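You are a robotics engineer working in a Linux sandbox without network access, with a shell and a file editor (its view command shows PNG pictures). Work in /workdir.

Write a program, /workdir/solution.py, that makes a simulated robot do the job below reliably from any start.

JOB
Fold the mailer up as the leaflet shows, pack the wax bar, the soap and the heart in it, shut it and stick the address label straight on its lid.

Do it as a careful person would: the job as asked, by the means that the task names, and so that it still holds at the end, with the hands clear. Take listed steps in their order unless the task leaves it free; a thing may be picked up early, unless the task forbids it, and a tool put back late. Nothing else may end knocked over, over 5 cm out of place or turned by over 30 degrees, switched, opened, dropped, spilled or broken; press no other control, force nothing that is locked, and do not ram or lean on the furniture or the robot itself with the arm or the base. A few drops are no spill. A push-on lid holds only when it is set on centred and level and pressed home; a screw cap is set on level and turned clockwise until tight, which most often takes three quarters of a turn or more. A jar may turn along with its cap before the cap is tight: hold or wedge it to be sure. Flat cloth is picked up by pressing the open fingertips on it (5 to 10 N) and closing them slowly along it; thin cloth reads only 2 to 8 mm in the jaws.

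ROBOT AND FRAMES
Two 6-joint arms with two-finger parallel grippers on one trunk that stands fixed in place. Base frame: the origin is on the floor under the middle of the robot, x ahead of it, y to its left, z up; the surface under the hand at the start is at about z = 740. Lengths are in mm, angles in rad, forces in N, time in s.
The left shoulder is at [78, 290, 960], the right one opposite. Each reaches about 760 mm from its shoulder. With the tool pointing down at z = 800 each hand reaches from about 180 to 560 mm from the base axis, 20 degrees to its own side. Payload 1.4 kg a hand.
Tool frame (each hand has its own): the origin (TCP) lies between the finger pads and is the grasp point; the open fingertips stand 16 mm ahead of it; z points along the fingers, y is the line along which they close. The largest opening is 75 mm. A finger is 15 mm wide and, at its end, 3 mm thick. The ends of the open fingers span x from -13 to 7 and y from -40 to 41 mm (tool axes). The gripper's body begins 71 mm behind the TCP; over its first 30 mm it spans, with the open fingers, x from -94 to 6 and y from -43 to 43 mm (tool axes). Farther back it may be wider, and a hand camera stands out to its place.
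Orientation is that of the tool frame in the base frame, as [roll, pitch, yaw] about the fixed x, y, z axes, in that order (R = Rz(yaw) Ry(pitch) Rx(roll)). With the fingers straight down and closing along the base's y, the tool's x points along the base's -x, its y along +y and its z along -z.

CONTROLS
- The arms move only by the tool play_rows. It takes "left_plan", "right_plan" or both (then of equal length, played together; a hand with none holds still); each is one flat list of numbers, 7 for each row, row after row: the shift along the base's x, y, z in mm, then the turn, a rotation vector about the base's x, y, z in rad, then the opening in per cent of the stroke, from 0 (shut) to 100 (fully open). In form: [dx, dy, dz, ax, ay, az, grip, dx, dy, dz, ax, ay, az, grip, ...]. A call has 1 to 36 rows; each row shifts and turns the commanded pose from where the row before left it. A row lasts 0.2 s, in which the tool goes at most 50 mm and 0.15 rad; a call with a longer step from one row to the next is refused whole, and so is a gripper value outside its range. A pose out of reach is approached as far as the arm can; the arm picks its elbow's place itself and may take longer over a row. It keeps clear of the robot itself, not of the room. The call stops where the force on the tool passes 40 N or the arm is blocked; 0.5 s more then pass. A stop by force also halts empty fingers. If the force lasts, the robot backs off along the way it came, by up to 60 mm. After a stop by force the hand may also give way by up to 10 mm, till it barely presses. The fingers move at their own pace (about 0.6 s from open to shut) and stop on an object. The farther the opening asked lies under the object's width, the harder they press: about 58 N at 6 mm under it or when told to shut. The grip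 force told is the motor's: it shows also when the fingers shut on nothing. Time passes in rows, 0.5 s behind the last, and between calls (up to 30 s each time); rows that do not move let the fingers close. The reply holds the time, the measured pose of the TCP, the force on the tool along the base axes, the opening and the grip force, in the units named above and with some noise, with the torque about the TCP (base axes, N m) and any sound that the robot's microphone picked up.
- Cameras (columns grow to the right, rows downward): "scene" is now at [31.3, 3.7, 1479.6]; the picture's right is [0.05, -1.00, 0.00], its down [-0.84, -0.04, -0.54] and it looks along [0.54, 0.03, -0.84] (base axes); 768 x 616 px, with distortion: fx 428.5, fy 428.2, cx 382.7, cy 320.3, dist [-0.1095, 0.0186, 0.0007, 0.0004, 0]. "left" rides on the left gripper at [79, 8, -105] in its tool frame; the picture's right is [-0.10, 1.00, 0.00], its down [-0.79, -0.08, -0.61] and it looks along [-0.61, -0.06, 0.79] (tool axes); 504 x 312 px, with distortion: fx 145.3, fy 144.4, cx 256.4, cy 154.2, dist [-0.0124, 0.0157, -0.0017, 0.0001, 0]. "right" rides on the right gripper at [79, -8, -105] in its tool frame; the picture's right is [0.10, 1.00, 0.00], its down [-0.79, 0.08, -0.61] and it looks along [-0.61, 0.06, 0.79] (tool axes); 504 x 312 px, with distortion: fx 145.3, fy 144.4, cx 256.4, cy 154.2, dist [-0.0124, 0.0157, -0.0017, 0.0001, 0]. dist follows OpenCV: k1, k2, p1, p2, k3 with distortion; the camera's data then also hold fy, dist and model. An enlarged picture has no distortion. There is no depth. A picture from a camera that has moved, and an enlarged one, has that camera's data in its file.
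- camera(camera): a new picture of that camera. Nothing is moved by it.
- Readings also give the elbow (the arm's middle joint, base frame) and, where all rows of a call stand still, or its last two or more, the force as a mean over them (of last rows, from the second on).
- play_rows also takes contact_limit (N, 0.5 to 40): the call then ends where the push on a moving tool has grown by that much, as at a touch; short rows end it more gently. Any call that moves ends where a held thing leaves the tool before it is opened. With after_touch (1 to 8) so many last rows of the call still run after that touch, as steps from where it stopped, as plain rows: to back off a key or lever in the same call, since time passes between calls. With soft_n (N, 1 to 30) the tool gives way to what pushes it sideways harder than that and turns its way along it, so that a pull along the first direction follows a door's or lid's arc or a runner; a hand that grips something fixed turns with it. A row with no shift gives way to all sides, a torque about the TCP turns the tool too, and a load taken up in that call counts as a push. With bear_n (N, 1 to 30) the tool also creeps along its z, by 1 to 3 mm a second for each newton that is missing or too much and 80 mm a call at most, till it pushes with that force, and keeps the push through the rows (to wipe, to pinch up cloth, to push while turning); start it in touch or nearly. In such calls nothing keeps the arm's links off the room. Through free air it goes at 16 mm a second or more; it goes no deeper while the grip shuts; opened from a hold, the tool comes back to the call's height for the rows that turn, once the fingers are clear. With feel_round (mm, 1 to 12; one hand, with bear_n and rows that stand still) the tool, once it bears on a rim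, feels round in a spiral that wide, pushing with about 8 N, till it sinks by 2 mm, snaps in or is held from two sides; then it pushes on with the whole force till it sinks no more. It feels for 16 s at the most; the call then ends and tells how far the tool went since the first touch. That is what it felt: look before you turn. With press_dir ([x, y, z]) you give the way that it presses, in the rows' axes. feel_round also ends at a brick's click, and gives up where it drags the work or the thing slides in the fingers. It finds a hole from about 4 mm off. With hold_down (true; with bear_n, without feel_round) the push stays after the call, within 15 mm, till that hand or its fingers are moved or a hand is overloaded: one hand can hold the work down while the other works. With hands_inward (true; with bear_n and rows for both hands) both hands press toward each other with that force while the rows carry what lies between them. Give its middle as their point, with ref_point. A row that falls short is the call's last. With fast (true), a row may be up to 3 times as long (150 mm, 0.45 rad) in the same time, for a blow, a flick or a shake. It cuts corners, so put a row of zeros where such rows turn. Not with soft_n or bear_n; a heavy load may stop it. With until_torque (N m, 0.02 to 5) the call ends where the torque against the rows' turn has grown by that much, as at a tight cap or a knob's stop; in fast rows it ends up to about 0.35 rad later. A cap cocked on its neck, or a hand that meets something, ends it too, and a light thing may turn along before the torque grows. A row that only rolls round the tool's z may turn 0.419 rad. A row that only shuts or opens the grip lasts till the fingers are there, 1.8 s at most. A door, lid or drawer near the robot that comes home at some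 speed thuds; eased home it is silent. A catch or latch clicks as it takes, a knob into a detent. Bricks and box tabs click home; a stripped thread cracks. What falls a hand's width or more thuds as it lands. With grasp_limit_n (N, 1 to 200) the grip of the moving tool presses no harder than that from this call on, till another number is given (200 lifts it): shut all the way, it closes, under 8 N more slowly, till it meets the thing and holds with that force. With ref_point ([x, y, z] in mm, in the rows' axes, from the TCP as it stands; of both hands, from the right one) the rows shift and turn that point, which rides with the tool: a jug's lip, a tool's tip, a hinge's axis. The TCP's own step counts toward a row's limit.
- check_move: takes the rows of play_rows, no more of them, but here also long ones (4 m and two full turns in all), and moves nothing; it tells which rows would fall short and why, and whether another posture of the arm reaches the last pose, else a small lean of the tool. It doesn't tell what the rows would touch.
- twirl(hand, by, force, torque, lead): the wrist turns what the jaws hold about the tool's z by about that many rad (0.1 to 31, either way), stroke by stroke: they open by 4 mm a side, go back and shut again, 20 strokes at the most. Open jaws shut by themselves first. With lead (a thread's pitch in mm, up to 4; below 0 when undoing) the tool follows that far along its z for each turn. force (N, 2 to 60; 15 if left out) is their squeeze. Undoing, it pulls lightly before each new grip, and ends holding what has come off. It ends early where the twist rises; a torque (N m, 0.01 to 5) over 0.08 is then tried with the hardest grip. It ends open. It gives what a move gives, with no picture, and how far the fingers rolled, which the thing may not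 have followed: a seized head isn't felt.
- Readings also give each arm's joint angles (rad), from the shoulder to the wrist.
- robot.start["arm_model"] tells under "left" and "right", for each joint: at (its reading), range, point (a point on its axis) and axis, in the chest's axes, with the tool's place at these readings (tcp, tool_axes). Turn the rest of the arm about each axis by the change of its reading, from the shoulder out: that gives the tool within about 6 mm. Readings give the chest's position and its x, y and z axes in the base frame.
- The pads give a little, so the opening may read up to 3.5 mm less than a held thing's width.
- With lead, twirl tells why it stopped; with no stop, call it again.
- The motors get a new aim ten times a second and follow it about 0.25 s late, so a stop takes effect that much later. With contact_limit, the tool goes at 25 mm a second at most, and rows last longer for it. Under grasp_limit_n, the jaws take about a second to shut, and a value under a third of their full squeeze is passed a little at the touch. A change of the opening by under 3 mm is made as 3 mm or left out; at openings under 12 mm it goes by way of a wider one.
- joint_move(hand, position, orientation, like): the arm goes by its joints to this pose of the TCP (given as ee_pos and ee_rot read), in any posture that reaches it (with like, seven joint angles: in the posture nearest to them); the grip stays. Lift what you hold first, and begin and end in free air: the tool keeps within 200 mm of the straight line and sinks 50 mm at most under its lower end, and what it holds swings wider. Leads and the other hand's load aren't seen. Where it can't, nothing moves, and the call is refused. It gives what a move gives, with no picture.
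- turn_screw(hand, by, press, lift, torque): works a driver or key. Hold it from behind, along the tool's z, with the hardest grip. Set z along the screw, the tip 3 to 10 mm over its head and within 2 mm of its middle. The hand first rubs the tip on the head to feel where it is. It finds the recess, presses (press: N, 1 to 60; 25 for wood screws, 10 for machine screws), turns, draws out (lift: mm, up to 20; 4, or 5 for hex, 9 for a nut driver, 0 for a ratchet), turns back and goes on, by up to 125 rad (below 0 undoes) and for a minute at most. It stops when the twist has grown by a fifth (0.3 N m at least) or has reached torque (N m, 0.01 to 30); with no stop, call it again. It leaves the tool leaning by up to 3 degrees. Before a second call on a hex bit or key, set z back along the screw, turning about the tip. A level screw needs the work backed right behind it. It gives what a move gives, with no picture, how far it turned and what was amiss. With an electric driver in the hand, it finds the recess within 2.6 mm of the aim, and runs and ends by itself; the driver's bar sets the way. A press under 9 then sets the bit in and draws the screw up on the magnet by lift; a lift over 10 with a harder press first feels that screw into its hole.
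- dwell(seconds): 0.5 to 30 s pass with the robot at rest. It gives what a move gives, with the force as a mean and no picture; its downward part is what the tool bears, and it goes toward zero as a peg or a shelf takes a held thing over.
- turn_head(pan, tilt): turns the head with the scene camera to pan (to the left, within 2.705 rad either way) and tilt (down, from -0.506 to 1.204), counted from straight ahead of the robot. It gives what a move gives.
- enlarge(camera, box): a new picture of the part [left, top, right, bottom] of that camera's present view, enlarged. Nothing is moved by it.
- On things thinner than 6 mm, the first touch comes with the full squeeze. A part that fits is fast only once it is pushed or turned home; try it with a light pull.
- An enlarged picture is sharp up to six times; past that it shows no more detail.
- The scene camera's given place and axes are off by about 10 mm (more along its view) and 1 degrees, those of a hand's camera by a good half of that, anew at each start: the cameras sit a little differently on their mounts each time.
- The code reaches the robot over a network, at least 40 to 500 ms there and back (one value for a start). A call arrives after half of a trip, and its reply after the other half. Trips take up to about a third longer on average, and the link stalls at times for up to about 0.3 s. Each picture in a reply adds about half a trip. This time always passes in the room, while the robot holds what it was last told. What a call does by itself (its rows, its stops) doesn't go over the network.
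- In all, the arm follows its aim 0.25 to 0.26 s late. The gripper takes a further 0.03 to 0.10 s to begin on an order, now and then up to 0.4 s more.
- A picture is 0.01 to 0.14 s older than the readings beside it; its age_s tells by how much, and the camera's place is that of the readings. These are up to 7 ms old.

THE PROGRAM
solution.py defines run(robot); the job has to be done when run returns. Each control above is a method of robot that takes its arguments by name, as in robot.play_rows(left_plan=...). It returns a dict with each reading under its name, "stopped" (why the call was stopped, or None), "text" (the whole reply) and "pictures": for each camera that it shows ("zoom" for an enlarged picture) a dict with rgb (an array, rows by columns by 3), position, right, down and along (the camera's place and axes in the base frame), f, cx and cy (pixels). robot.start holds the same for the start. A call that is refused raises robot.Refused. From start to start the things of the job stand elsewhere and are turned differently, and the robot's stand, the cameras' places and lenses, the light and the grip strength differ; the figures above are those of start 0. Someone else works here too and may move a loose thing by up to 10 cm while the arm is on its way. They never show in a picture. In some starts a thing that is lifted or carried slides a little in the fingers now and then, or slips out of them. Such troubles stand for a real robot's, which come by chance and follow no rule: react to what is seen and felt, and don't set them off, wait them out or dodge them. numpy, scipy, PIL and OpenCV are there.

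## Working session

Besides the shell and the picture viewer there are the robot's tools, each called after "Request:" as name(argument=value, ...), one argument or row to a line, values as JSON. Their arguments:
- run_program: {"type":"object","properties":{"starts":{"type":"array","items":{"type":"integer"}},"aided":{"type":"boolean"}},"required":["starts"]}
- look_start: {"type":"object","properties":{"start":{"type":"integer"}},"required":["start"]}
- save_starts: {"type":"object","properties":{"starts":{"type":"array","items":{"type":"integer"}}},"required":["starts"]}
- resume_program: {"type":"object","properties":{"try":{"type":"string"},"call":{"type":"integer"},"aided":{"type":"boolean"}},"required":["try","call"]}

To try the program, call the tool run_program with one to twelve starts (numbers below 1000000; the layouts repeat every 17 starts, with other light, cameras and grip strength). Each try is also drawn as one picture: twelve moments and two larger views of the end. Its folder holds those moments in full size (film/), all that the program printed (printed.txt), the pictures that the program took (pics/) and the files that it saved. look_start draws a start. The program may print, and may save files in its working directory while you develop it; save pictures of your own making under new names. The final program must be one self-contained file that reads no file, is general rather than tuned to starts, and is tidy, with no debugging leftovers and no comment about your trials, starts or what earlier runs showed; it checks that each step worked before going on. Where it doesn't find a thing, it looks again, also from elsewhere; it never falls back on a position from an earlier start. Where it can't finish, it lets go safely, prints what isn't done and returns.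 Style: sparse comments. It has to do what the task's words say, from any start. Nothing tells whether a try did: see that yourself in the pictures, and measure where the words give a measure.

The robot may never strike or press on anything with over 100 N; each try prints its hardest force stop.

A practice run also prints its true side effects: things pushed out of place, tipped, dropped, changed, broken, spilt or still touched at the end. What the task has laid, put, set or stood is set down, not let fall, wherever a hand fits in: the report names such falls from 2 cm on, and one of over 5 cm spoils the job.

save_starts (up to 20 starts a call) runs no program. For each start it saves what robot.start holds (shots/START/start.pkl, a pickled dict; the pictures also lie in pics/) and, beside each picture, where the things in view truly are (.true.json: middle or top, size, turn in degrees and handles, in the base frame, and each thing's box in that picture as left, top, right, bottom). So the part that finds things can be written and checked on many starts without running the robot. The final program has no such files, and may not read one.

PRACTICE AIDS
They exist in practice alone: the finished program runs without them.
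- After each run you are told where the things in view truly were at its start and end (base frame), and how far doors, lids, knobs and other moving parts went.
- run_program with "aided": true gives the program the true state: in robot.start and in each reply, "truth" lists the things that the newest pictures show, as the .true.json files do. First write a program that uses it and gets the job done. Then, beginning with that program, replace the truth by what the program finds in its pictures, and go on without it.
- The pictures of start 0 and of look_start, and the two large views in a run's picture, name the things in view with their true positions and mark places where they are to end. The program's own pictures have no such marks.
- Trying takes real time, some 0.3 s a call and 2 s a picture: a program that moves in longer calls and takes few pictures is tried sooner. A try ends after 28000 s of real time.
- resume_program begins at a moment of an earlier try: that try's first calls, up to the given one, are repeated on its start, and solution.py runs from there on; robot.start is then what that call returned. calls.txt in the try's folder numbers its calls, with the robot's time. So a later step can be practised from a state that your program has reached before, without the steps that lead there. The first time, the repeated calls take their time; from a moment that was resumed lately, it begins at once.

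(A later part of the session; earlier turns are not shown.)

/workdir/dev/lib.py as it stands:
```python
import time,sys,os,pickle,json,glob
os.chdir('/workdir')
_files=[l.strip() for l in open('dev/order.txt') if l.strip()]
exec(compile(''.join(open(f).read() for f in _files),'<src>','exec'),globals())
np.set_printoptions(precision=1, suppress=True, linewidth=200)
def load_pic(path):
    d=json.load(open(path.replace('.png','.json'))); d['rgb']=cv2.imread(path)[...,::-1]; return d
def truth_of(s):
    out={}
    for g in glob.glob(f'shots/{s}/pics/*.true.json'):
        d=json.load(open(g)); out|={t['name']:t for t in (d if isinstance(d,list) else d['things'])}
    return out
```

```bash
cd /workdir && cat src/rig.py && cat dev/d13.py dev/b.sh dev/e90.py dev/m.sh
```

```text
# Hand poses are those of the fingertips' end, 16 mm ahead of the TCP.
TIP = pose((0, 0, 16.0))
DEG = math.pi / 180
PARK = {h: pose((240, 450 * SIDE[h], 960), turn(Z, 35 * SIDE[h]) @ DOWN) for h in HANDS}


class Failed(Exception):
    pass


def expect(good, otherwise):
    if not good:
        raise Failed(otherwise)


def frame(z, y):
    z = unit(z)
    y = unit(y - z * np.dot(y, z))
    return np.column_stack([np.cross(y, z), y, z])


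def blend(a, b, s):
    return pose(a[:3, 3] * (1 - s) + b[:3, 3] * s, rot(rotvec(b[:3, :3] @ a[:3, :3].T) * s) @ a[:3, :3])


def shifted(t, d):
    return pose(t[:3, 3] + d, t[:3, :3])


class Arm:
    """One arm's true kinematics: joint offsets, sag, the base's and the camera's mounting."""

    SPREAD = vec(1, 2, 2, 5, 2, 1.5, 25, 6, 10, 1, 1, 1, 5, 5, 5, 0.7, 0.7, 0.7, 0.1, 0.1, 0.3, 0.5)
    EXPECTED = np.concatenate([np.zeros(18), (0.03, -0.05, 0.5, 1.0)])

    def __init__(self, hand):
        self.hand = hand
        self.x = self.EXPECTED.copy()
        self.mount = None
        self.shots = []
        self.tip_ray = None

    def load(self, q):
        t, p, a = chain(self.hand, q)
        masses = ((1.2, (p[1] + p[2]) / 2), (1.0, (p[2] + p[3]) / 2), (0.45, p[4]), (0.4, p[5]), (0.7, apply(t, (-40, 0, -90))))
        m, c = vec(*[m for m, _ in masses]), vec(*[c for _, c in masses])
        return vec(*[9.81e-3 * np.cross(m[j - 1:] @ (c[j - 1:] - p[j]), -Z) @ a[j] for j in range(1, 5)])

    def base(self, x):
        foot = pose((60, 300 * SIDE[self.hand], 919))
        return foot @ nudge(np.concatenate([x[6:9], x[9:12] * DEG])) @ inv(foot)

    def slack(self, x, load):
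        return (x[:6] + np.concatenate([[0], x[18:22] * load, [0]])) * DEG

    def tip(self, q, x=None, load=None):
        x = self.x if x is None else x
        return self.base(x) @ chain(self.hand, q + self.slack(x, self.load(q) if load is None else load))[0] @ TIP

    def lens(self, x=None):
        x = self.x if x is None else x
        return self.mount @ nudge(np.concatenate([x[12:15], x[15:18] * DEG]))

    def joints(self, t):
        """Joint readings that put the fingertips at t, and the room left to the joints' limits."""
        q, room = solve_arm(self.hand, inv(self.base(self.x)) @ t @ inv(TIP))
        q = q - self.slack(self.x, self.load(q))
        return q, min(room + 0.1 if room > -0.1 and q[2] > 0.25 else room, (q - Q_MIN).min(), (Q_MAX - q).min())

    def nearest(self, t):
        return np.clip(self.joints(t)[0], Q_MIN + 0.02, Q_MAX - 0.02)

    def lever(self, q):
        """Joint torques in N m for each newton that the fingertips exert."""
        t, p, a = chain(self.hand, q)
        return np.cross(a, (t @ TIP)[:3, 3] - p) / 1000

    def fit(self):
        def error(x):
            lens, out = self.lens(x), [0.5 * (x - self.EXPECTED) / self.SPREAD]
            for q, load, seen in self.shots:
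                t, s = self.tip(q, x, load), seen @ inv(lens)
                out += [t[:3, 3] - s[:3, 3], cv2.Rodrigues(t[:3, :3] @ s[:3, :3].T)[0].ravel() * 3 / DEG]
            if self.tip_ray is not None:
                v = apply(inv(lens), (5.5, 0, 0))
                out.append((v[:2] - self.tip_ray * v[2]) * (3, 1))
            return np.concatenate(out)

        fit = optimize.least_squares(error, self.x, loss="soft_l1", x_scale=self.SPREAD, max_nfev=12)
        self.x = fit.x
        return np.linalg.norm(fit.fun[22:22 + 6 * len(self.shots)].reshape(-1, 6), axis=1)


class Way:
    """A point on a hand's path: the fingertips' pose, the gap of the jaws and the force to exert."""

    def __init__(self, t=None, gap=None, force=(0, 0, 0)):
        self.t, self.gap, self.force = t, gap, np.asarray(force, float)

    def after(self, last):
        return Way(last.t if self.t is None else self.t, last.gap if self.gap is None else self.gap, self.force)

    def toward(self, other, s):
        return Way(blend(self.t, other.t, s), self.gap * (1 - s) + other.gap * s, self.force * (1 - s) + other.force * s)


class Rig:
    """Moves both hands to true poses and takes pictures whose cameras are placed truly."""

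    GAIN = vec(80, 80, 80, 10, 10, 10)
    FLEX = vec(0, 0.03, 0.03, 0.7, 0.9, 0.9) * DEG
    STICTION = vec(0.2, 0.3, 0.3, 0.22, 0.2, 0.2) * DEG
    STRIDE = vec(0.09, 0.1, 0.1, 0.12, 0.12, 0.13)

    def __init__(self, robot):
        self.robot = robot
        self.reply = robot.start
        self.arm = {h: Arm(h) for h in HANDS}
        self.way, self.sent, self.aim, self.lead = {}, {}, {}, {}
        self.scene_fix = np.eye(4)
        self.scene = None
        self.clicked = False
        for h in HANDS:
            self.rest(h, self.width(h))
            self.arm[h].mount = inv(self.reading(h) @ TIP) @ View(robot.start["pictures"][h]).given

    def rest(self, hand, gap):
        self.way[hand], self.sent[hand] = Way(self.at(hand), gap), self.reading(hand)
        self.aim[hand], self.lead[hand] = self.joints(hand), np.zeros(6)

    def reading(self, hand):
        return pose(self.reply[hand + "_ee_pos"], Rotation.from_euler("xyz", self.reply[hand + "_ee_rot"]).as_matrix())

    def joints(self, hand):
        return solve_arm(hand, self.reading(hand))[0]

    def at(self, hand):
        q = self.joints(hand)
        return self.arm[hand].tip(q - self.FLEX * self.GAIN * (self.aim.get(hand, q) - q))

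    def tip(self, hand):
        return self.at(hand)[:3, 3]

    def width(self, hand):
        return self.reply[hand + "_grip_width"]

    def force(self, hand):
        """What the fingertips exert, from how far the joints trail their aim."""
        q = self.joints(hand)
        return np.linalg.lstsq(self.arm[hand].lever(q) / self.GAIN[:, None], self.aim[hand] - q, rcond=None)[0]

    def legs(self, paths):
        paths = {h: p if isinstance(p, list) else [p] for h, p in paths.items() if p is not None}
        here = {h: self.way[h] for h in paths}
        for i in range(max(map(len, paths.values()))):
            ways = {h: p[min(i, len(p) - 1)] for h, p in paths.items()}
            there = {h: (w if isinstance(w, Way) else Way(w)).after(here[h]) for h, w in ways.items()}
            yield here, there
            here = there

    def move(self, paths, step=30.0, **options):
        """Goes straight from point to point of each hand's path, by step mm a row. Tells whether it got to the end."""
        rows = []
        for here, there in self.legs(paths):
            n = max(max(np.linalg.norm(b.t[:3, 3] - here[h].t[:3, 3]) / step, np.linalg.norm(b.force - here[h].force) / 3,
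                        np.linalg.norm(rotvec(b.t[:3, :3] @ here[h].t[:3, :3].T)) / min(0.13, 0.03 + 0.007 * step))
                    for h, b in there.items())
            n = max(1, math.ceil(n - 1e-6))
            for s in np.arange(1, n + 1) / n:
                rows.append({h: here[h].toward(b, s) for h, b in there.items()})
        return self.play(rows, **options)

    def travel(self, paths, **options):
        """Goes through free air from point to point by the joints, so that every pose on the way can be reached."""
        rows = []
        for here, there in self.legs(paths):
            ends = {h: [self.arm[h].nearest(w[h].t) for w in (here, there)] for h in here}
            n = math.ceil(max(np.abs((b - a) / self.STRIDE).max() for a, b in ends.values()) + 1e-6)
            for s in np.arange(1, n + 1) / n:
                rows.append({h: Way(self.arm[h].tip(a + (b - a) * s), there[h].gap) for h, (a, b) in ends.items()})
        return self.play(rows, **options)

    def play(self, rows, holding=False, **options):
        """Plays the rows. Card that yields in the jaws is told as a loss too: that ends the rows only when holding."""
        hands, steps = list(rows[0]), []
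        sent, aim, lead = dict(self.sent), dict(self.aim), dict(self.lead)
        for number, row in enumerate(rows):
            last, d = dict(sent), {}
            for h, way in row.items():
                q = self.arm[h].joints(way.t)[0]; low_room(self, h, way.t)
                q = q + self.arm[h].lever(q) @ way.force * (1 / self.GAIN + self.FLEX)
                q = np.clip(q, Q_MIN + 0.015, Q_MAX - 0.015)
                aim[h], lead[h] = q, np.clip(lead[h] + 2 * (q - aim[h]), -self.STICTION, self.STICTION)
                sent[h] = chain(h, q + lead[h])[0]
                d[h] = np.concatenate([sent[h][:3, 3] - last[h][:3, 3], rotvec(sent[h][:3, :3] @ last[h][:3, :3].T)])
            n = math.ceil(max(max(np.linalg.norm(v[:3]) / 49, np.linalg.norm(v[3:]) / 0.147, 1e-3) for v in d.values()))
            steps += [(number, {h: (d[h] / n, row[h], blend(last[h], sent[h], (k + 1) / n), aim[h], lead[h]) for h in hands}) for k in range(n)]
        for i in range(0, len(steps), 36):
            numbers, part = zip(*steps[i:i + 36])
            plans = {h + "_plan": [float(v) for s in part for v in (*s[h][0], np.clip(s[h][1].gap / 0.75, 0, 100))] for h in hands}
            self.ask("play_rows", **plans, **options)
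            for h in hands:
                _, self.way[h], self.sent[h], self.aim[h], self.lead[h] = part[-1][h]
            stopped = self.reply["stopped"] or ""
            if stopped or "out of reach" in self.reply["text"]:
                # A stop also takes the push from the hand that has no rows.
                pushing = {h: w for h, w in self.way.items() if stopped and h not in hands and w.force.any()}
                for h in HANDS if stopped else hands:
                    self.rest(h, self.way[h].gap)
                if pushing:
                    self.move(pushing)
                at = re.search(r"in row (\d+)", stopped)
                if holding or not at or "left the tool" not in stopped:
                    return False
                done = numbers[min(int(at[1]), len(numbers)) - 1] + 1
                return self.play(rows[done:] or rows[-1:], len(rows) == 1, **options)
        return True

    def settle(self, hand, target, within=1.0, tries=3):
        """Shifts the aim until the fingertips are at the target."""
        for _ in range(tries):
            miss = target - self.tip(hand)
            if np.linalg.norm(miss) < within:
                break
            way = self.way[hand]
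            self.move({hand: Way(shifted(way.t, 0.8 * miss), force=way.force)})

    def catch_up(self, hand):
        """Rows are relative: where a hand in free air is far from its aim, sends it there by its joints."""
        aim = self.sent[hand]
        if np.linalg.norm(self.reading(hand)[:3, 3] - aim[:3, 3]) > 11:
            log('CATCH UP', hand, self.reading(hand)[:3, 3] - aim[:3, 3])
            orientation = Rotation.from_matrix(aim[:3, :3]).as_euler("xyz")
            self.ask("joint_move", hand=hand, position=aim[:3, 3].tolist(), orientation=orientation.tolist())

    def ask(self, control, **arguments):
        reply = getattr(self.robot, control)(**arguments)
        self.clicked |= "click" in reply["text"]
        if "left_ee_pos" in reply:
            self.reply = reply
        return reply

    def grip(self, hand, gap, **options):
        self.move({hand: Way(gap=gap, force=self.way[hand].force)}, **options)

    def scene_view(self):
        self.scene = View(self.ask("camera", camera="scene")["pictures"]["scene"])
        self.scene.pose = self.scene.given @ self.scene_fix
        return self.scene

    def close_up(self, point, radius):
        s = self.scene
        uv = s.project(point)
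        half = radius * s.f[0] / np.linalg.norm(point - s.pose[:3, 3]) * vec(1, s.h / s.w)
        box = np.clip(np.concatenate([uv - half, uv + half]), 0, (s.w, s.h, s.w, s.h))
        view = View(self.ask("enlarge", camera="scene", box=[int(v) for v in box])["pictures"]["zoom"])
        view.pose = s.pose
        return view

    def hand_view(self, hand, box=None):
        if box is None:
            view = View(self.ask("camera", camera=hand)["pictures"][hand])
        else:
            view = View(self.ask("enlarge", camera=hand, box=box)["pictures"]["zoom"])
        view.pose = self.at(hand) @ self.arm[hand].lens()
        return view

    def look_at(self, point):
        d = point - vec(30, 0, 1480)
        pan, tilt = math.atan2(d[1], d[0]), math.atan2(-d[2], math.hypot(d[0], d[1]))
        self.ask("turn_head", pan=pan, tilt=min(tilt, 1.2))
        return self.scene_view()
exec(open('/workdir/dev/dry.py').read())
def log(*a):
    if a[0]=='go' and a[3]<0: print(a,end=' ')
def S(*a,**k): pass
Q=LS=keep=V=S
DEEP=False
Dry.catch_up=lambda s,h: None; Dry.reply={"stopped":None}
DryBench.look=lambda s,*a,**k: s.mailer.angle
only=sys.argv[1] if len(sys.argv)>1 else '.'
def T(name,place,A,hand,*fs):
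    if not re.search(only,name): return
    b=bench(place,dict(A),edge=240,quiet=2 if len(sys.argv)<3 else True); b.turn_to(hand)
    for i,f in enumerate(fs):
        b.rig.worst={}; b.rig.ang={}; f(b); print(name,i,':',summary(b))
A={'front':78,'back':85,'left back ear':-26,'right back ear':-26}
T('back',level(390,-10,0),{'back':10,'lid':10},R,lambda b:raise_back(b,156))
T('front',level(390,-10,0),A|{'front':0},R,lambda b:raise_front(b))
T('earsR',level(432,54,-24),A,R,lambda b:hold_at(b,level(400,55,-90),-58),fold_ears,lambda b:(b.park(R),release(b)))
A|={'right back ear':92,'right front ear':96,'back':74}
T('earsL',level(400,55,-90),A,L,lambda b:hold_at(b,level(385,0,-90),-58),fold_ears,lambda b:(b.park(L),release(b)))
A|={'left back ear':92,'left front ear':96,'back':71}
def half(b): b.mailer=b.mailer.bent({b.name('outer'):50,b.name('top'):49,b.name('inner'):4,'back':85})
def done(b): b.mailer=b.mailer.bent({b.name('outer'):89,b.name('top'):90,b.name('inner'):90,'back':89})
T('wallL',level(385,0,-90),A,L,lambda b:hold_at(b,level(400,0,-90),-20),stand_back,lambda b:(raise_side(b),half(b),b.park(L)),lambda b:(roll_side(b),done(b),b.park(L),release(b)),seat_side)
A|={'left outer':90,'left top':90,'left inner':90,'back':88,'front':88}
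T('wallR',level(400,0,-90),A,R,lambda b:hold_at(b,level(400,150,-90),-20),lambda b:(raise_side(b),half(b),b.park(R),move_to(b,level(400,60,-90),10)),lambda b:(roll_side(b),done(b),b.park(R),release(b)),seat_side)
A|={'right outer':90,'right top':90,'right inner':90}
T('tuck',level(400,60,-90),A,R,lambda b:hold_at(b,level(435,95,-90),-45,10,-46),fold_tuck,lambda b:b.park(R))
A|={'tuck':48,'lid':2}
T('wingR',level(435,95,-90),A,R,lambda b:hold_at(b,level(390,50,-90),-45,10,-46),lambda b:fold_wing(b,158),lambda b:(b.park(R),release(b)))
A|={'right wing':90}
T('wingL',level(390,50,-90),A,L,lambda b:hold_at(b,level(380,-45,-90),-45,10,-46),lambda b:fold_wing(b,158),lambda b:(b.park(L),b.carry(R,PACKING),release(b)))
A|={'left wing':88,'lid':0}
def pick(b,name,place,grip,width,lean,tilt):
    low=grasp_pose(place@grip,lean,tilt); b.rig.way[L]=Way(shifted(low,38*Z),width); return low
T('pack',PACKING,A,L,*[lambda b,n=n,x=x:pack_good(b,n,x,{n:level(470,462,20)}) for n,x in (('wax bar',-35),('soap',33),('heart',-3))],lambda b:make_room(b,-3,47),lambda b:draw_in(b,61,vec(-8,0,0)),lambda b:draw_in(b,-62,vec(8,0,0)),lambda b:draw_in(b,-52,vec(0,16,0)),lambda b:draw_in(b,55,vec(-8,12,0)),lead_lid,press_lid)
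#!/bin/bash
cd /workdir; cat $(cat dev/order.txt) dev/dev.py "$@" > solution.py; python3 -m py_compile solution.py
def snap(rig,p,rad=200,tag=''): pass
def hsnap(rig,h,box=None): pass
def Q(b,tag,p=None,hands=None):
    if tag in ('touch','back ear','rest','behind','stand','stood') and p is not None:
        b.rig.close_up(apply(b.mailer.place,(70*b.side,60,80)),130); tag+=' '+angles(b.rig.robot)[0]
    show(b.rig,tag,b.mailer.place,hands or HANDS)
def run(robot): drive(robot,None,0,5)
#!/bin/bash
# compact logs of the last n runs (or given dirs); optional grep pattern in $G
cd /workdir; if [[ $1 =~ ^[0-9]{1,2}$ ]]; then ds=$(ls -d runs/* | tail -$1); else ds=$(ls -d runs/$1*); fi
for d in $ds; do echo "## $d"; sed -E "s/ [LR]?(front|back|frontE|backE|outer|top|inner)=(89|90)(\.[0-9])?\b//g; s/'//g; s/np.float64//g; s/array//g; s/  +/ /g" $d/log.txt | grep -E "${G:-.}" | cut -c1-${W:-170}; done
```

```bash
cd /workdir && cat src/track.py src/model.py && cat dev/d47.py dev/d45.py dev/d43.py dev/d40.py
```

```text
SIDES = max(len(p.corners) for p in PANELS.values())
NORMALS = vec(*[np.resize(p.normals, (SIDES, 2)) for p in PANELS.values()])
OFFSETS = vec(*[np.resize(p.offsets, SIDES) for p in PANELS.values()])


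def family(name):
    return [name] + [n for child, p in PANELS.items() if p.parent == name for n in family(child)]


def face_seen(poses, eye, rays):
    """For each ray, the number of the panel whose coloured face it meets first; -1 for a cut edge or none."""
    back = vec(*[inv(poses[n]) for n in PANELS])
    o, d = back[:, :3, :3] @ eye + back[:, :3, 3], rays @ back[:, :3, :3].transpose(0, 2, 1)
    depths = []
    for z in (CARD * (o[:, 2] > CARD / 2), CARD * (o[:, 2] <= CARD / 2)):
        s = (z - o[:, 2])[:, None] / (d[..., 2] + 1e-12)
        p = o[:, None, :2] + s[..., None] * d[..., :2]
        inside = ((p @ NORMALS.transpose(0, 2, 1)) < OFFSETS[:, None] + 0.01).all(-1) & (s > 0)
        depths.append(np.where(inside, s, np.inf))
    depths = np.concatenate(depths + [np.full((1, len(rays)), 1e9)])
    first = depths.argmin(0)
    return np.where(first < len(PANELS), first, -1)


class Edges:
    """The places in a view where the mailer's colour should end at the given panels' rims, as the model has it."""

    def __init__(self, view, mailer, names, hidden):
        poses, eye, order = mailer.poses(), view.pose[:3, 3], list(PANELS)
        local, owner, uv, normal, faces = [], [], [], [], []
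        for n in names:
            p, t = PANELS[n], poses[n]
            for z in (0, CARD):
                rim = np.column_stack([p.rim, np.full(len(p.rim), z)])
                a, b = view.project(apply(t, [rim, rim + p.rim_along]))
                local.append(rim)
                uv.append(a)
                normal.append((b - a)[:, ::-1] * (1, -1))
                owner += [order.index(n)] * len(rim)
            faces.append(apply(t, np.column_stack([p.face, np.full(len(p.face), CARD / 2)])))
        local, owner, uv, normal = np.concatenate(local), np.array(owner), np.concatenate(uv), np.concatenate(normal)
        normal /= np.linalg.norm(normal, axis=1, keepdims=True) + 1e-9
        faces = view.project(np.concatenate(faces))
        probes = np.concatenate([uv + k * normal for k in (-2, -0.4, 0.4, 2)] + [faces])
        teal = face_seen(poses, eye, view.rays(probes)) >= 0
        free = view.inside(probes, 4) & (view.sample(hidden, probes) < 0.5)
        n = 4 * len(uv)
        a, b, c, d = teal[:n].reshape(4, -1)
        ok = (a == b) & (b != c) & (c == d) & free[:n].reshape(4, -1).all(0)
        normal[c] *= -1
        self.view, self.local, self.owner, self.uv, self.normal = view, local[ok], owner[ok], uv[ok], normal[ok]
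        self.faces = faces[teal[n:] & free[n:]]

    def tealness(self, uv):
        return np.clip((self.view.sample(self.view.hue, uv) - 0.03) / 0.09, 0, 1) if len(uv) else np.zeros(0)

    def evidence(self):
        return np.max([self.tealness(self.uv + (k - 2) * self.normal) * (1 - self.tealness(self.uv + (k + 2) * self.normal))
                       for k in (-2, 0, 2)], 0)

    def score(self):
        return (self.evidence() - 0.35).sum() - (1 - self.tealness(self.faces)).sum()

    def snap(self, reach):
        """Moves each place to the nearest end of the colour; tells which were found."""
        if not len(self.uv):
            return np.zeros(0, bool)
        s = np.arange(-reach - 3, reach + 3.01, 0.5)
        line = self.uv[:, None] + s[None, :, None] * self.normal[:, None]
        tint, teal = ndimage.gaussian_filter1d(self.view.sample(self.view.tint, line), 1.2, axis=1), self.tealness(line)
        drop = (tint[:, 5:-7] - tint[:, 7:-5]) * teal[:, 2:-10] * (1 - teal[:, 10:-2])
        k = (drop * (1 - 0.5 * np.abs(s[6:-6]) / reach)).argmax(1)
        i = np.arange(len(k))
        self.uv = self.uv + s[k + 6, None] * self.normal
        return (teal[i, k + 2] > 0.6) & (teal[i, k + 10] < 0.5) & (drop[i, k] > 2)

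    def points(self, poses):
        t = vec(*[poses[n] for n in PANELS])[self.owner]
        return (t[:, :3, :3] @ self.local[..., None])[..., 0] + t[:, :3, 3]

    def miss(self, poses):
        return ((self.view.project(self.points(poses)) - self.uv) * self.normal).sum(1)


def arm_mask(view, shapes):
    mask = np.zeros((view.h, view.w), np.uint8)
    for shape in shapes:
        for part, radius in shape.parts():
            depth = apply(inv(view.pose), part)[:, 2].min()
            if depth > 20 + 2 * radius:
                outline = cv2.convexHull(np.int32(np.clip(view.project(part), -20000, 20000)))
                cv2.fillConvexPoly(mask, outline, 1)
                cv2.polylines(mask, [outline], True, 1, int(min(2 * (radius + 3) * view.f[0] / depth, 900)) + 1)
    return mask.astype(np.float32)


def scan_crease(view, hidden, mailer, names, angles, unsure):
    """The best fitting angle, the same for each of the named creases."""
    parts = [n for n in family(names[0]) if not any(n in family(u) for u in unsure if u in family(names[0]))]

    def score(a):
        return Edges(view, mailer.bent(dict.fromkeys(names, a)), parts, hidden).score()

    lever = np.linalg.norm(apply(inv(mailer.crease(names[0])), mailer.dots(parts))[:, ::2], axis=1).max()
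    best = max(np.arange(angles[0], angles[1] + 1, min(2, 180 / lever)), key=score)
    return mailer.bent(dict.fromkeys(names, float(best)))


def search_mailer(view, hidden, mailer):
    """Where the mailer's outline fits best, far round its last place."""
    teal = cv2.blur(np.clip((view.hue - 0.03) / 0.09, 0, 1), (5, 5))
    shifts = np.mgrid[-112:113:7, -112:113:7, :1].reshape(3, -1).T
    best = (-1, mailer)
    for yaw in range(-30, 31, 5):
        turned = Mailer(mailer.place @ level(0, 0, yaw, 0), mailer.angle)
        e = Edges(view, turned, PANELS, 0 * hidden)
        uv, normal = view.project(e.points(turned.poses())[::3] + shifts[:, None]), 8 * e.normal[::3]
        score = (view.sample(teal, uv - normal) - view.sample(teal, uv + normal)).sum(1)
        if score.max() > best[0]:
            best = score.max(), Mailer(shifted(turned.place, shifts[score.argmax()]), mailer.angle)
    return best[1]


def fit_mailer(view, hidden, mailer, free, reaches=(8, 5, 3, 2)):
    """Fits the mailer's place and the named creases to the view; gives it with the share of its edges that fit."""
    x = np.zeros(3 + len(free))

    def model(x):
        angles = {n: mailer.angle[n] + a for n, a in zip(free, x[3:])}
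        return Mailer(mailer.place @ level(*x[:3], 0), mailer.angle | angles)

    for reach in reaches:
        edges = Edges(view, model(x), PANELS, hidden)
        found = edges.snap(reach)

        def error(x):
            return edges.miss(model(x).poses()) * found

        r = error(x)
        jac = np.column_stack([(error(x + 0.05 * d) - r) / 0.05 for d in np.eye(len(x))])
        prior, dx = np.diag([0.02] * 3 + [0.05] * len(free)), 0 * x
        for _ in range(8):
            w = 1 / (1 + ((r + jac @ dx) / (0.3 * reach)) ** 2)
            dx = -np.linalg.solve(jac.T @ (jac * w[:, None]) + prior, jac.T @ (r * w) + prior @ x)
        x = x + dx
    return model(x), (found & (np.abs(r + jac @ dx) < 1.5)).sum() / max(len(found), 50)


class Panel:
    """A stiff piece of the mailer, with its crease, in the flat blank's coordinates."""

    def __init__(self, parent, hinge, out, corners):
        self.parent = parent
        c = vec(*corners)
        self.corners = c if cv2.contourArea(np.float32(c), True) > 0 else c[::-1]
        # The crease's frame: x runs out along the flat panel, y along the crease, z up.
        self.crease = pose((*hinge, CARD / 2), frame(Z, np.cross(Z, (*out, 0))))
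        side = np.roll(self.corners, -1, 0) - self.corners
        self.normals = side[:, ::-1] * (1, -1) / np.linalg.norm(side, axis=1, keepdims=True)
        self.offsets = (self.normals * self.corners).sum(1)
        lo, hi = self.corners.min(0), self.corners.max(0)
        grid = np.mgrid[lo[0] + 3:hi[0]:8, lo[1] + 3:hi[1]:8].reshape(2, -1).T
        dots = np.concatenate([self.corners, along_polygon(self.corners, 5, 0)[0], grid[self.beyond(grid) < 0]])
        self.dots = np.column_stack([dots, np.full(len(dots), CARD / 2)])
        self.rim, along = along_polygon(self.corners, 4.0, 1.5)
        self.rim_along = np.column_stack([along, np.zeros(len(along))])
        self.face = grid[self.beyond(grid) < -4][::3]

    def beyond(self, p):
        return (p[..., :2] @ self.normals.T - self.offsets).max(-1)


def make_panels():
    def both(half):
        return flat_outline(vec(*half))

    panels = {"floor": Panel(None, (0, 0), (1, 0), both([(98.25, -59), (98.25, 59)])),
              "front": Panel("floor", (0, -59), (0, -1), both([(94.8, -121.3), (94.8, -59)])),
              "back": Panel("floor", (0, 59), (0, 1), both([(94.8, 59), (94.8, 122)])),
              "lid": Panel("back", (0, 122), (0, 1), both([(87.05, 122), (87.05, 236.9)])),
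              "tuck": Panel("lid", (0, 236.9), (0, 1), both([(82.5, 236.9), (82.2, 272), (80.2, 281), (75, 288), (68, 292), (59, 293.5)]))}
    ear = vec((94.8, 63), (146.5, 63), (149.5, 66), (149.5, 104), (124, 117.5), (94.8, 119.5))
    wing = vec((87.05, 124), (97, 126.6), (106.5, 131), (115, 138), (123, 146), (132.2, 158.6), (141, 173.8), (141, 211), (87.05, 230))
    for hand in HANDS:
        s = -SIDE[hand]
        for name, parent, x, y, corners in (
                ("front ear", "front", 94.8, -91, ear * (1, -1)), ("back ear", "back", 94.8, 91, ear),
                ("wing", "lid", 87.05, 192, wing),
                ("outer", "floor", 98.25, 0, [(98.25, -60.1), (161.3, -60.1), (161.3, 60.1), (98.25, 60.1)]),
                ("top", hand + " outer", 161.3, 0, [(161.3, -56), (168.1, -55.7), (168.1, 55.7), (161.3, 56)]),
                ("inner", hand + " top", 168.1, 0, [(168.1, -55.7), (229, -53), (229, 53), (168.1, 55.7)])):
            panels[hand + " " + name] = Panel(parent, (s * x, y), (s, 0), vec(*corners) * (s, 1))
    return panels


PANELS = make_panels()


class Mailer:
    """Where the mailer lies and how far each crease is folded, in degrees."""

    def __init__(self, place, angles=None):
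        self.place = place
        self.angle = dict.fromkeys(PANELS, 0.0) | (angles or {})

    def bent(self, angles):
        return Mailer(self.place, self.angle | angles)

    def poses(self):
        out = {None: self.place}
        for name, p in PANELS.items():
            out[name] = out[p.parent] @ p.crease @ pose((0, 0, 0), turn(Y, -self.angle[name])) @ inv(p.crease)
        return out

    def crease(self, name):
        return self.poses()[PANELS[name].parent] @ PANELS[name].crease

    def dots(self, names=PANELS):
        poses = self.poses()
        return np.concatenate([apply(poses[n], PANELS[n].dots) for n in names])


def hull(points):
    """Planes that bound the points: the hull's faces, and more that cut its sharp corners."""
    ways = vec(*[unit(d) for d in np.mgrid[-1:2, -1:2, -1:2].reshape(3, -1).T if d.any()])
    planes = np.concatenate([spatial.ConvexHull(points).equations, np.column_stack([ways, -(points @ ways.T).max(0)])])
    return np.unique(planes.round(4), axis=0)


def brick(xs, ys, zs):
    return vec(*[(x, y, z) for x in xs for y in ys for z in zs])


FINGER_CUTS = [brick((6, x), (0, y), (z,)) for x, y, z in ((-5, 2, 0), (-31, 5.5, -25), (-64, 15, -50), (-94, 24, -60), (-94, 24, -72))]
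FINGER = [np.concatenate(pair) for pair in zip(FINGER_CUTS, FINGER_CUTS[1:])]
BODY = [brick((-94, 6), (-45, 45), (-72, -97)), brick((61, 97), (-26, 26), (-102, -140)), brick((0, 70), (-14, 14), (-105, -135))]
FINGER_HULLS, BODY_HULLS = [hull(p) for p in FINGER], [hull(p) for p in BODY]


def to_segment(points, a, b):
    s = np.clip((points - a) @ (b - a) / ((b - a) @ (b - a)), 0, 1)
    return np.linalg.norm(points - a - s[:, None] * (b - a), axis=1)


class Shape:
    """The room that one arm takes up with its fingertips at t."""

    def __init__(self, arm, t, gap=0.0):
        q, self.room = arm.joints(t)
        self.t, self.gap = t, gap
        tool, p, axes = chain(arm.hand, q)
        p = apply(t @ inv(tool @ TIP), [*p[:5], p[4] + 68 * SIDE[arm.hand] * axes[4]])
        self.links = [(apply(t, (-44, 0, -110)), p[4], 33), (p[5], p[4], 35), (p[4], p[3], 43), (p[3], p[2], 45), (p[2], p[1], 50)]

    def distance(self, points):
        """How far each point is from the arm."""
        v = apply(inv(self.t), points)
        d = [(v @ h[:, :3].T + h[:, 3]).max(1) for h in BODY_HULLS]
        v[:, 1] = np.abs(v[:, 1]) - self.gap / 2
        d += [(v @ h[:, :3].T + h[:, 3]).max(1) for h in FINGER_HULLS]
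        return np.min(d + [to_segment(points, a, b) - r for a, b, r in self.links], 0)

    def parts(self):
        fingers = [(p + (0, self.gap / 2, 0)) * (1, s, 1) for p in FINGER for s in (1, -1)]
        return [(apply(self.t, p), 0) for p in fingers + BODY] + [(vec(a, b), r) for a, b, r in self.links]

    def balls(self):
        finger = np.concatenate(FINGER_CUTS) + (0, self.gap / 2, 0)
        corners = apply(self.t, np.concatenate([finger, finger * (1, -1, 1), brick((-94, -44, 6), (-45, 0, 45), (-72, -97)), BODY[1]]))
        balls = [(*(a + (b - a) * s), r) for a, b, r in self.links for s in np.linspace(0, 1, 5)]
        return np.concatenate([np.column_stack([corners, np.zeros(len(corners))]), balls])

    def apart(self, other):
        return min((a.distance(b[:, :3]) - b[:, 3]).min() for a, b in ((self, other.balls()), (other, self.balls())))

    def off_table(self):
        b = np.delete(self.balls(), np.r_[0:8, 20:28], 0)
        return (b[:, 2] - b[:, 3]).min() - TABLE

    def off_trunk(self):
        b = self.balls()[:-7]
        return (np.linalg.norm(np.maximum(np.abs(b[:, :3] - (0, 0, 800)) - (165, 500, 50), 0), axis=1) - b[:, 3]).min()


def hand_pose(p, lean_x, lean_y, spin):
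    """Fingertips at p, the camera toward the bearing spin, and the wrist then leaned toward x and y, in degrees."""
    return pose(p, rot(vec(-lean_y, lean_x, 0) * DEG) @ turn(Z, spin + 180) @ DOWN)
__name__='x'
exec(open('/workdir/dev/d40.py').read())
import json,glob
A={'front':87,'back':70,'left back ear':93,'right back ear':92,'left front ear':98,'right front ear':96}
half={'left outer':50,'left top':49,'left inner':4}
for back,more in ((66,{}),(72,{}),(83,half),(72,half|{'left wing':55})):
    b=bench(level(400,0,-90),A|more|{'back':back},edge=240,quiet=2); b.turn_to(L)
    def at(angle): return b.push("lid", {"back": angle}, (76, 200, -1), (58, curve(angle, {55: -10, 85: -5}), -90)).t
    for tag,wall,ts in (('in',back,[backed(at(back-16),k) for k in (90,60,30,0)]),('stand',90,[at(88)]),('out',85,[backed(at(73),k) for k in (90,60,30,0)])):
        m=b.mailer.bent({'back':wall}); sh=[Shape(b.rig.arm[L],t,0) for t in ts]
        d={n:round(min(s.distance(m.dots([n])).min() for s in sh)-1.35) for n in PANELS}
        print(back,tag,{n:v for n,v in d.items() if v<30},round(min(s.room for s in sh),2),round(np.degrees(min(b.rig.arm[L].joints(t)[0][2] for t in ts))))
for s in range(17):
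    for f in glob.glob(f'/workdir/shots/{s}/pics/*.true.json'):
        T=json.load(open(f)); T=T if isinstance(T,list) else sum([v for v in T.values() if isinstance(v,list)],[])
        t=[t for t in T if isinstance(t,dict) and 'feeder' in t.get('name','')]
        if t: print(s,{k:t[0][k] for k in ('centre','size','yaw') if k in t[0]}); break
import sys
stage=sys.argv[1]; py=float(sys.argv[2])
s=open('/workdir/dev/d43.py').read().split("if len(sys.argv)>1")[0]
if stage=='1':
    s=s.replace("KN=(0,30,50,70,90,120,160)","KN=(0,35,75)").replace("AS=(-43,-18,0,15,30,40,50,60,70,80,90,105,120,140,160)","AS=(-43,-18,0,15,30,45,60,75)")
    x0=[(57,10,-80),(60,-5,-85),(51,-35,-100)]
else:
    s=s.replace("KN=(0,30,50,70,90,120,160)","KN=(45,90,120,160)").replace("AS=(-43,-18,0,15,30,40,50,60,70,80,90,105,120,140,160)","AS=(20,45,60,75,90,105,120,140,160)")
    x0=[(48,-25,10),(48,-22,0),(43,-20,-10),(39,-25,-18)]
exec(s)
x0=np.array(x0,float)
def res(x):
    x=x.reshape(-1,3); M=margins((140,py,-2),dict(zip(KN,x))); a=M[:,0]
    want=np.column_stack([np.where(a<=90,22,14),17+0*a,12+0*a,30+0*a,20+0*a,25+0*a,np.interp(a,(-43,-18,15,30,60),(-70,-28,15,30,45)) if stage=='1' else np.interp(a,(20,45,60),(-30,25,45))])
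    return np.concatenate([(np.maximum(want-M[:,1:],0)*(1,1,1,.5,1,1,.5)).ravel(),0.1*(x-x0).ravel(),(np.diff(x,axis=0)/np.diff(KN)[:,None]*(3,3,3)).ravel()])
f=optimize.least_squares(res,x0.ravel(),x_scale=10,max_nfev=25)
leans={k:tuple(int(round(v)) for v in r) for k,r in zip(KN,f.x.reshape(-1,3))}; print(py,f.cost,leans); print(margins((140,py,-2),leans,True).round().astype(int))
__name__='x'
exec(open('/workdir/dev/d40.py').read())
KN=(0,30,50,70,90,120,160)
AS=(-43,-18,0,15,30,40,50,60,70,80,90,105,120,140,160)
cases=[]
for hand,nom in ((L,72),(R,84)):
    b=mk(hand,nom); grab=b.push("front", {}, (-58, -96, CARD / 2), (-40, 0, 180)); osh=Shape(b.rig.arm[b.holder],grab.t,3)
    wings={a:np.concatenate([b.mailer.bent({'back':k}).dots([hand+' wing','lid'])[::2] for k in ((68,75,82,89) if a<=90 else (66,73,80))]) for a in AS}
    wings={a:w[(w[:,2]<TABLE+170)&(np.abs(apply(inv(b.mailer.place),w)[:,0]*b.side-100)<60)] for a,w in wings.items()}
    cases.append((b,hand,osh,wings))
def margins(P,leans,full=False):
    out=[]
    for b,hand,osh,wings in cases:
        for a in AS:
            w=b.push('back ear',{'back ear':a},P,curve(a,leans)); sh=Shape(b.rig.arm[hand],w.t,0)
            m=b.mailer.bent({hand+' back ear':max(a,-18)}); tip=w.t[:3,3]
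            n=b.mailer.place[:3,:3]@(b.on('back ear',Z,{'back ear':a})[1]*(b.side,1,1))
            out.append((a,sh.distance(wings[a]).min()-1.35,sh.off_table(),sh.distance(m.dots([hand+' front ear'])).min()-1.35,sh.room*100,sh.off_trunk(),sh.apart(osh) if a>100 or full else 99,100*w.t[:3,2]@n))
    return np.array(out)
if len(sys.argv)>1 and sys.argv[1]=='show':
    print(margins(eval(sys.argv[2]),eval(sys.argv[3]),True).round().astype(int)); sys.exit()
py=float(sys.argv[1])
old=np.array([curve(a,EARS['back ear'][1]) for a in KN])
x0=np.array([(55,8,-70),(58,0,-78),(58,-16,-85),(53,-30,-75),(48,-33,-45),(43,-24,-12),(39,-28,-18)],float)
def res(x):
    x=x.reshape(-1,3); M=margins((140,py,-2),dict(zip(KN,x))); a=M[:,0]
    want=np.column_stack([np.where(a<=90,22,14),17+0*a,12+0*a,30+0*a,20+0*a,25+0*a,np.interp(a,(-43,-18,15,30,60),(-70,-28,15,30,45))])
    return np.concatenate([(np.maximum(want-M[:,1:],0)*(1,1,1,.5,1,1,.5)).ravel(),0.03*(x-old).ravel(),(np.diff(x,axis=0)/np.diff(KN)[:,None]*(3,3,1.5)).ravel()])
f=optimize.least_squares(res,x0.ravel(),diff_step=None,x_scale=10,max_nfev=25,jac='2-point',method='trf')
leans={k:tuple(int(round(v)) for v in r) for k,r in zip(KN,f.x.reshape(-1,3))}; print(py,f.cost,leans); print(margins((140,py,-2),leans,True).round().astype(int))
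exec(open('/workdir/dev/dry.py').read())
def mk(hand,back):
    A={'front':87,'back':back,'left back ear':-18,'right back ear':-18,'left front ear':98,'right front ear':98}
    b=bench(level(400,45,-90) if hand==R else level(385,0,-90),A,edge=240,quiet=2); b.turn_to(hand); return b
if __name__=='__main__':
  p,leans=EARS['back ear']
  for hand,nom in ((L,74),(L,70),(R,84)):
    b=mk(hand,nom); print(hand,nom)
    for a in (-43,-18,0,15,30,45,60,75,90,105,120,135,150,160):
        w=b.push('back ear',{'back ear':a},p,curve(a,leans)); sh=Shape(b.rig.arm[hand],w.t,0)
        out=[]
        for back in (68,75,82,90,96):
            m=b.mailer.bent({'back':back}); out.append(sh.distance(m.dots([hand+' wing'])).min()-1.35)
        print(a,np.round(out),'table',round(sh.off_table()),'room',round(sh.room,2),np.degrees(b.rig.arm[hand].joints(w.t)[0]).round())
```

```bash
cd /workdir && ls -d runs/090* && cat dev/dry.py && cat dev/dev.py
```

```text
runs/090_start100
runs/090_start101
runs/090_start102
runs/090_start103
runs/090_start104
runs/090_start105
runs/090_start66
runs/090_start80
runs/090_start87
runs/090_start93
runs/090_start95
runs/090_start97
exec(open('/workdir/dev/lib.py').read())
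def log(*a): print(*a)
def show(*a): pass
def checkpoint(*a): pass
def S(b,tag,*a,**k): print('--',tag)
P=Q=S
REST={'front':79,'back':78,'front ear':98,'back ear':98,'wing':90,'tuck':80,'lid':0,'outer':51,'top':26,'inner':29}
class FakeRobot:
    def __getattr__(s,k): return lambda **kw: {'text':'','stopped':None}
class Dry(Rig):
    quiet=True
    def __init__(s):
        s.robot=FakeRobot(); s.arm={h:Arm(h) for h in HANDS}; s.way={h:Way(PARK[h],0) for h in HANDS}; s.ang={}; s.clicked=False; s.rel=None; s.worst={}
    def at(s,h): return s.way[h].t
    def width(s,h): return max(s.way[h].gap,2.5)
    def force(s,h): return s.way[h].force
    def ask(s,*a,**k): pass
    def settle(s,*a,**k): pass
    def check(s,ways,ang,moving):
        m=s.b.mailer.bent(ang); poses=m.poses(); out={}
        sh={h:Shape(s.arm[h],w.t,w.gap) for h,w in ways.items()}; cmd={}
        for h,w in ways.items():
            q,_=s.arm[h].joints(w.t); cmd[h]=Shape(s.arm[h],s.arm[h].tip(q+s.arm[h].lever(q)@w.force/s.GAIN),w.gap) if w.force.any() else sh[h]
        for h,w in ways.items():
            k=h[0].upper()
            if not s.carrying:
              for n in PANELS:
                d=apply(poses[n],PANELS[n].dots); r=np.min([np.linalg.norm(d-apply(w.t,(0,j*w.gap/2,0)),axis=1) for j in (1,-1)],0); ok=(r>14)&(r<330)
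                if ok.any(): out[k+':'+n]=(sh[h].distance(d[ok])-1.35-np.minimum(8,0.1*r[ok]-1)).min()
            if h in moving:
                bl=sh[h].balls()[:-7]
                out[k+' room']=min(sh[h].room,cmd[h].room+.08)*100-12; out[k+' table']=sh[h].off_table()-8; out[k+' trunk']=cmd[h].off_trunk()-12
                out[k+' feeder']=(np.maximum(bl[:,1]+270,bl[:,2]-820)-bl[:,3]).min()-8; out[k+' leaflet']=(680+0.2*(bl[:,2]-740)-bl[:,0]-bl[:,3]).min()-10
        out['apart']=min(sh[L].apart(sh[R]),cmd[L].apart(cmd[R]))-15
        return out
    carrying=False
    def move(s,paths,step=30,joint=False,**kw):
        paths={h:p if isinstance(p,list) else [p] for h,p in paths.items() if p is not None}
        for i,(here,there) in enumerate(s.legs(paths)):
            a0=s.ang; a1=dict(a0)
            for p in paths.values(): a1|=getattr(p[min(i,len(p)-1)],'angles',{})
            worst={}
            for u in ((.25,.5,.75,1) if joint else (.5,1)):
                ways=dict(s.way)
                for h,w in there.items():
                    t=blend(here[h].t,w.t,u)
                    if joint: qa,qb=(s.arm[h].joints(x.t)[0] for x in (here[h],w)); t=s.arm[h].tip(qa+(qb-qa)*u)
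                    ways[h]=Way(t,w.gap,w.force)
                for k,v in s.check(ways,{n:a0.get(n,s.b.mailer.angle[n])*(1-u)+a*u for n,a in a1.items()},there).items(): worst[k]=min(worst.get(k,99),v)
            s.ang=a1; s.way|=there
            bad=sorted((v,k) for k,v in worst.items() if v<0)
            for v,k in bad: s.worst[k]=min(s.worst.get(k,0),v)
            if s.quiet!=2 and (bad or not s.quiet):
                print(' '.join(f"{h[0].upper()}{np.round(apply(inv(s.b.mailer.place),w.t[:3,3])).astype(int)} q{np.round(np.degrees(s.arm[h].joints(w.t)[0])).astype(int)}" for h,w in there.items()),'J' if joint else '',', '.join(f'{k} {v:.0f}' for v,k in bad[:5]))
        return True
    def travel(s,paths,**kw): return s.move(paths,joint=True)
class DryBench(Bench):
    def push(s,part,angles,*a,**k):
        w=super().push(part,angles,*a,**k); w.angles={s.name(n):v for n,v in angles.items()}; return w
    def fold(s,hand,ways,hold=0): s.rig.move({hand:ways}); return 0
    def look(s,*cr,**k):
        s.mailer=s.mailer.bent({s.name(n):REST[n.replace('left ','').replace('right ','')] for c in cr for n in c[0].split('+')}); s.rig.ang={}; return s.mailer.angle
    def carry(s,*a,**k):
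        s.rig.carrying=True; r=super().carry(*a,**k); s.rig.carrying=False; return r
def bench(place,angles,edge=200,quiet=True):
    r=Dry(); r.quiet=quiet; r.b=DryBench(r,Mailer(place,angles),edge,600); return r.b

def summary(b,drop='^$'): return ', '.join(f'{k} {v:.0f}' for k,v in sorted(b.rig.worst.items(),key=lambda kv:kv[1]) if not re.search(drop,k))

import os, sys, time, pickle, traceback
np.set_printoptions(precision=1, suppress=True, linewidth=200)
LOG = open('log.txt', 'w')
def log(*a):
    print(*[round(float(v), 2) if isinstance(v, (float, np.floating)) else v for v in a], file=LOG, flush=True)

class Spy:
    def __init__(s, robot, n=0):
        s._r = robot; s.n = n; s.truth = robot.start.get('truth'); s.start = robot.start; s.Refused = robot.Refused; s.t = 0
    def __getattr__(s, k):
        f = getattr(s._r, k)
        def g(**kw):
            s.n += 1
            r = f(**kw)
            if r.get('truth'): s.truth = r['truth']
            s.t = r.get('time_s', s.t)
            if r.get('stopped'): log('   STOP', s.n, r['stopped'][:150])
            if k != 'play_rows' and 'heard' in r['text']: log('   HEARD', s.n, k, [l for l in r['text'].split('\n') if 'heard' in l])
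            if k == 'play_rows':
                for l in r['text'].split('\n'):
                    if not l.startswith(('time_s', 'left_', 'right_', 'chest', 'head pan', 'left joints', 'right joints', 'stopped', 'stops so far')): log('   TEXT', s.n, l[:170])
            return r
        return g

def _pack(o):
    if isinstance(o, Spy): return ('@robot',)
    if type(o) is globals().get(type(o).__name__) and type(o).__module__ == __name__ and hasattr(o, '__dict__'):
        return ('@obj', type(o).__name__, {k: _pack(v) for k, v in o.__dict__.items()})
    if isinstance(o, dict): return {k: _pack(v) for k, v in o.items() if k not in ('pictures',)}
    if isinstance(o, list): return [_pack(v) for v in o]
    return o
def _unpack(o, robot):
    if isinstance(o, tuple) and len(o) and isinstance(o[0], str) and o[0] == '@robot': return robot
    if isinstance(o, tuple) and len(o) and isinstance(o[0], str) and o[0] == '@obj':
        x = object.__new__(globals()[o[1]]); x.__dict__.update({k: _unpack(v, robot) for k, v in o[2].items()}); return x
    if isinstance(o, dict): return {k: _unpack(v, robot) for k, v in o.items()}
    if isinstance(o, list): return [_unpack(v, robot) for v in o]
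    return o
def checkpoint(name, state, spy):
    log('CHECKPOINT', name, 'call', spy.n, 't', spy.t, 'cpu', round(time.process_time()))
    pickle.dump((spy.n, _pack(state)), open(f'cp_{name}.pkl', 'wb'))
def restore(path, robot):
    n, st = pickle.load(open('/workdir/runs/' + path, 'rb')); spy = Spy(robot, n)
    return _unpack(st, spy), spy
_last = {}
def angles(spy):
    now = {t['name'].replace('mailer ', '').replace('left ', 'L').replace('right ', 'R').replace(' wall', '').replace(' ear', 'E').replace('wall ',''): round(t['now']) for t in spy.truth or [] if 'now' in t}
    now |= {'@': (*[round(c) for c in t['centre']], round(t['yaw']), t['tilt']) for t in spy.truth or [] if t['name'] == 'mailer'}
    out = ' '.join(f'{k}={v}' for k, v in now.items() if (v != _last.get(k) if k == '@' else abs(v - _last.get(k, 0)) > 1))
    _last.update({k: v for k, v in now.items() if k == '@' or abs(v - _last.get(k, 0)) > 1})
    return [out]
def show(rig, tag, B=None, hands=HANDS):
    Bi = inv(B) if B is not None else np.eye(4)
    log(rig.robot.n, tag, *[f"{h[0].upper()}{apply(Bi, rig.tip(h))} e{Bi[:3,:3]@(rig.tip(h)-rig.way[h].t[:3,3])} f{Bi[:3,:3]@rig.force(h)} g{rig.width(h)}" for h in hands])
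def brief(m):
    return f"[{m.place[0,3]:.1f} {m.place[1,3]:.1f} {yaw_of(m.place):.1f}] "+' '.join(f"{k.replace('left ','L').replace('right ','R').replace(' ear','E')}={v:.1f}" for k,v in m.angle.items() if abs(v)>0.05)
_k = [0]
def snap(rig, p, rad=200, tag=''):
    v = rig.close_up(np.asarray(p, float), rad); log(rig.robot.n, '  snap', _k[0], tag, *angles(rig.robot)); cv2.imwrite(f's{_k[0]:02d}.jpg', v.rgb[..., ::-1]); _k[0] += 1
    return v
def hsnap(rig, h, box=None):
    v = rig.hand_view(h, box); log(rig.robot.n, '  hsnap', _k[0], *angles(rig.robot)); cv2.imwrite(f's{_k[0]:02d}.jpg', v.rgb[..., ::-1]); _k[0] += 1
    return v
def overlay(view, m, hidden=None):
    im = view.rgb.copy()
    e = Edges(view, m, PANELS, np.zeros((view.h, view.w), np.float32) if hidden is None else hidden)
    if hidden is not None: im[hidden > .5] //= 2
    for p, ev in zip(e.uv, e.evidence()): cv2.circle(im, tuple(np.int32(p * 8)), 12, (255, 255, 0) if ev > .5 else (255, 0, 255), -1, cv2.LINE_AA, 3)
    return im
def keep(im):
    cv2.imwrite(f's{_k[0]:02d}.jpg', im[..., ::-1]); _k[0] += 1
def S(b, tag, p=(0, 20, 50), rad=230):
    show(b.rig, tag, b.mailer.place); snap(b.rig, apply(b.mailer.place, p), rad)
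def recentre(b):
    rig=b.rig; d=np.append(np.mean([a.x[6:8] for a in rig.arm.values()],0),0)
    for h,a in rig.arm.items(): a.x[6:9]-=d; rig.way[h]=Way(shifted(rig.way[h].t,-d),rig.way[h].gap,rig.way[h].force)
    rig.scene.pose=shifted(rig.scene.pose,-d); rig.scene_fix=inv(rig.scene.given)@rig.scene.pose; b.mailer.place=shifted(b.mailer.place,-d)
def P(b,tag):
    out=[]
    for p in ((0,70,50),(0,-62,40),(95*b.side,0,60)): b.rig.close_up(apply(b.mailer.place,p),25); out+=angles(b.rig.robot)
    show(b.rig,tag+' '+' '.join(out),b.mailer.place)
DEEP=False
def Q(b,tag,p=None,hands=None):
    b.rig.close_up(apply(b.mailer.place,(92*b.side,0,50) if p is None else p),25)
    show(b.rig,tag+' '+angles(b.rig.robot)[0],b.mailer.place,hands or [b.worker])
def resync(b):
    rig=b.rig; rig.reply=rig.robot.start; rig.clicked=False
    for h in HANDS:
        t=rig.sent[h]; off=np.linalg.norm(rig.reading(h)[:3,3]-t[:3,3])
        rig.ask('joint_move',hand=h,position=[float(v) for v in t[:3,3]],orientation=[float(v) for v in Rotation.from_matrix(t[:3,:3]).as_euler('xyz')])
        log('resync',h,off,np.linalg.norm(rig.reading(h)[:3,3]-t[:3,3]))
    b.look()
def LS(b,place,tag,hand=True):
    snap(b.rig,b.rig.tip(R)+(20,0,0),110); show(b.rig,tag+' '+str([(t['centre'],t['yaw'],t['tilt'],t['foot_top_z']) for t in b.rig.robot.truth or [] if t['name']=='address label']),place,[R])
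    if hand: hsnap(b.rig,R,[150,90,360,220])
def parked(b):
    rig=b.rig; rig.reply=rig.robot.start
    for h in HANDS: rig.rest(h,0)
    resync(b)
SHUT={'lid':91,'tuck':88,'back':90,'front':90,'left wing':89,'right wing':89}
def drive(robot, cp=None, first=0, last=13, prep=None):
    if cp: 
        (b,),robot=restore(cp,robot); b.tries=0
        if prep: prep(b)
        else: resync(b)
    else:
        pass
        robot=Spy(robot); b=survey(Rig(robot)); checkpoint('survey',[b],robot)
    for i,(name,*step) in list(enumerate(STEPS))[first:last+1]:
        try:
            log('====',i,name); carry_out(b,*step); checkpoint(str(i),[b],robot)
        except Exception as e:
            log('FAILED',traceback.format_exc()[-700:])
            break
def V(b,tag,pic=True):
    if pic: snap(b.rig,apply(b.mailer.place,(0,0,110)),150); hsnap(b.rig,b.worker,[130,40,380,195])
    else: b.rig.close_up(apply(b.mailer.place,(0,-40,110)),60)
    show(b.rig,tag+' '+angles(b.rig.robot)[0],b.mailer.place,[b.worker])

EXTRA=[0]; _low={}
def low_room(rig,h,t):
    q,room=rig.arm[h].joints(t)
    if room<0.06 and room<_low.get((rig.robot.n,h),1)-0.03: _low[rig.robot.n,h]=room; log('  LOWROOM',rig.robot.n+1,h,room,np.degrees(q).round())
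```

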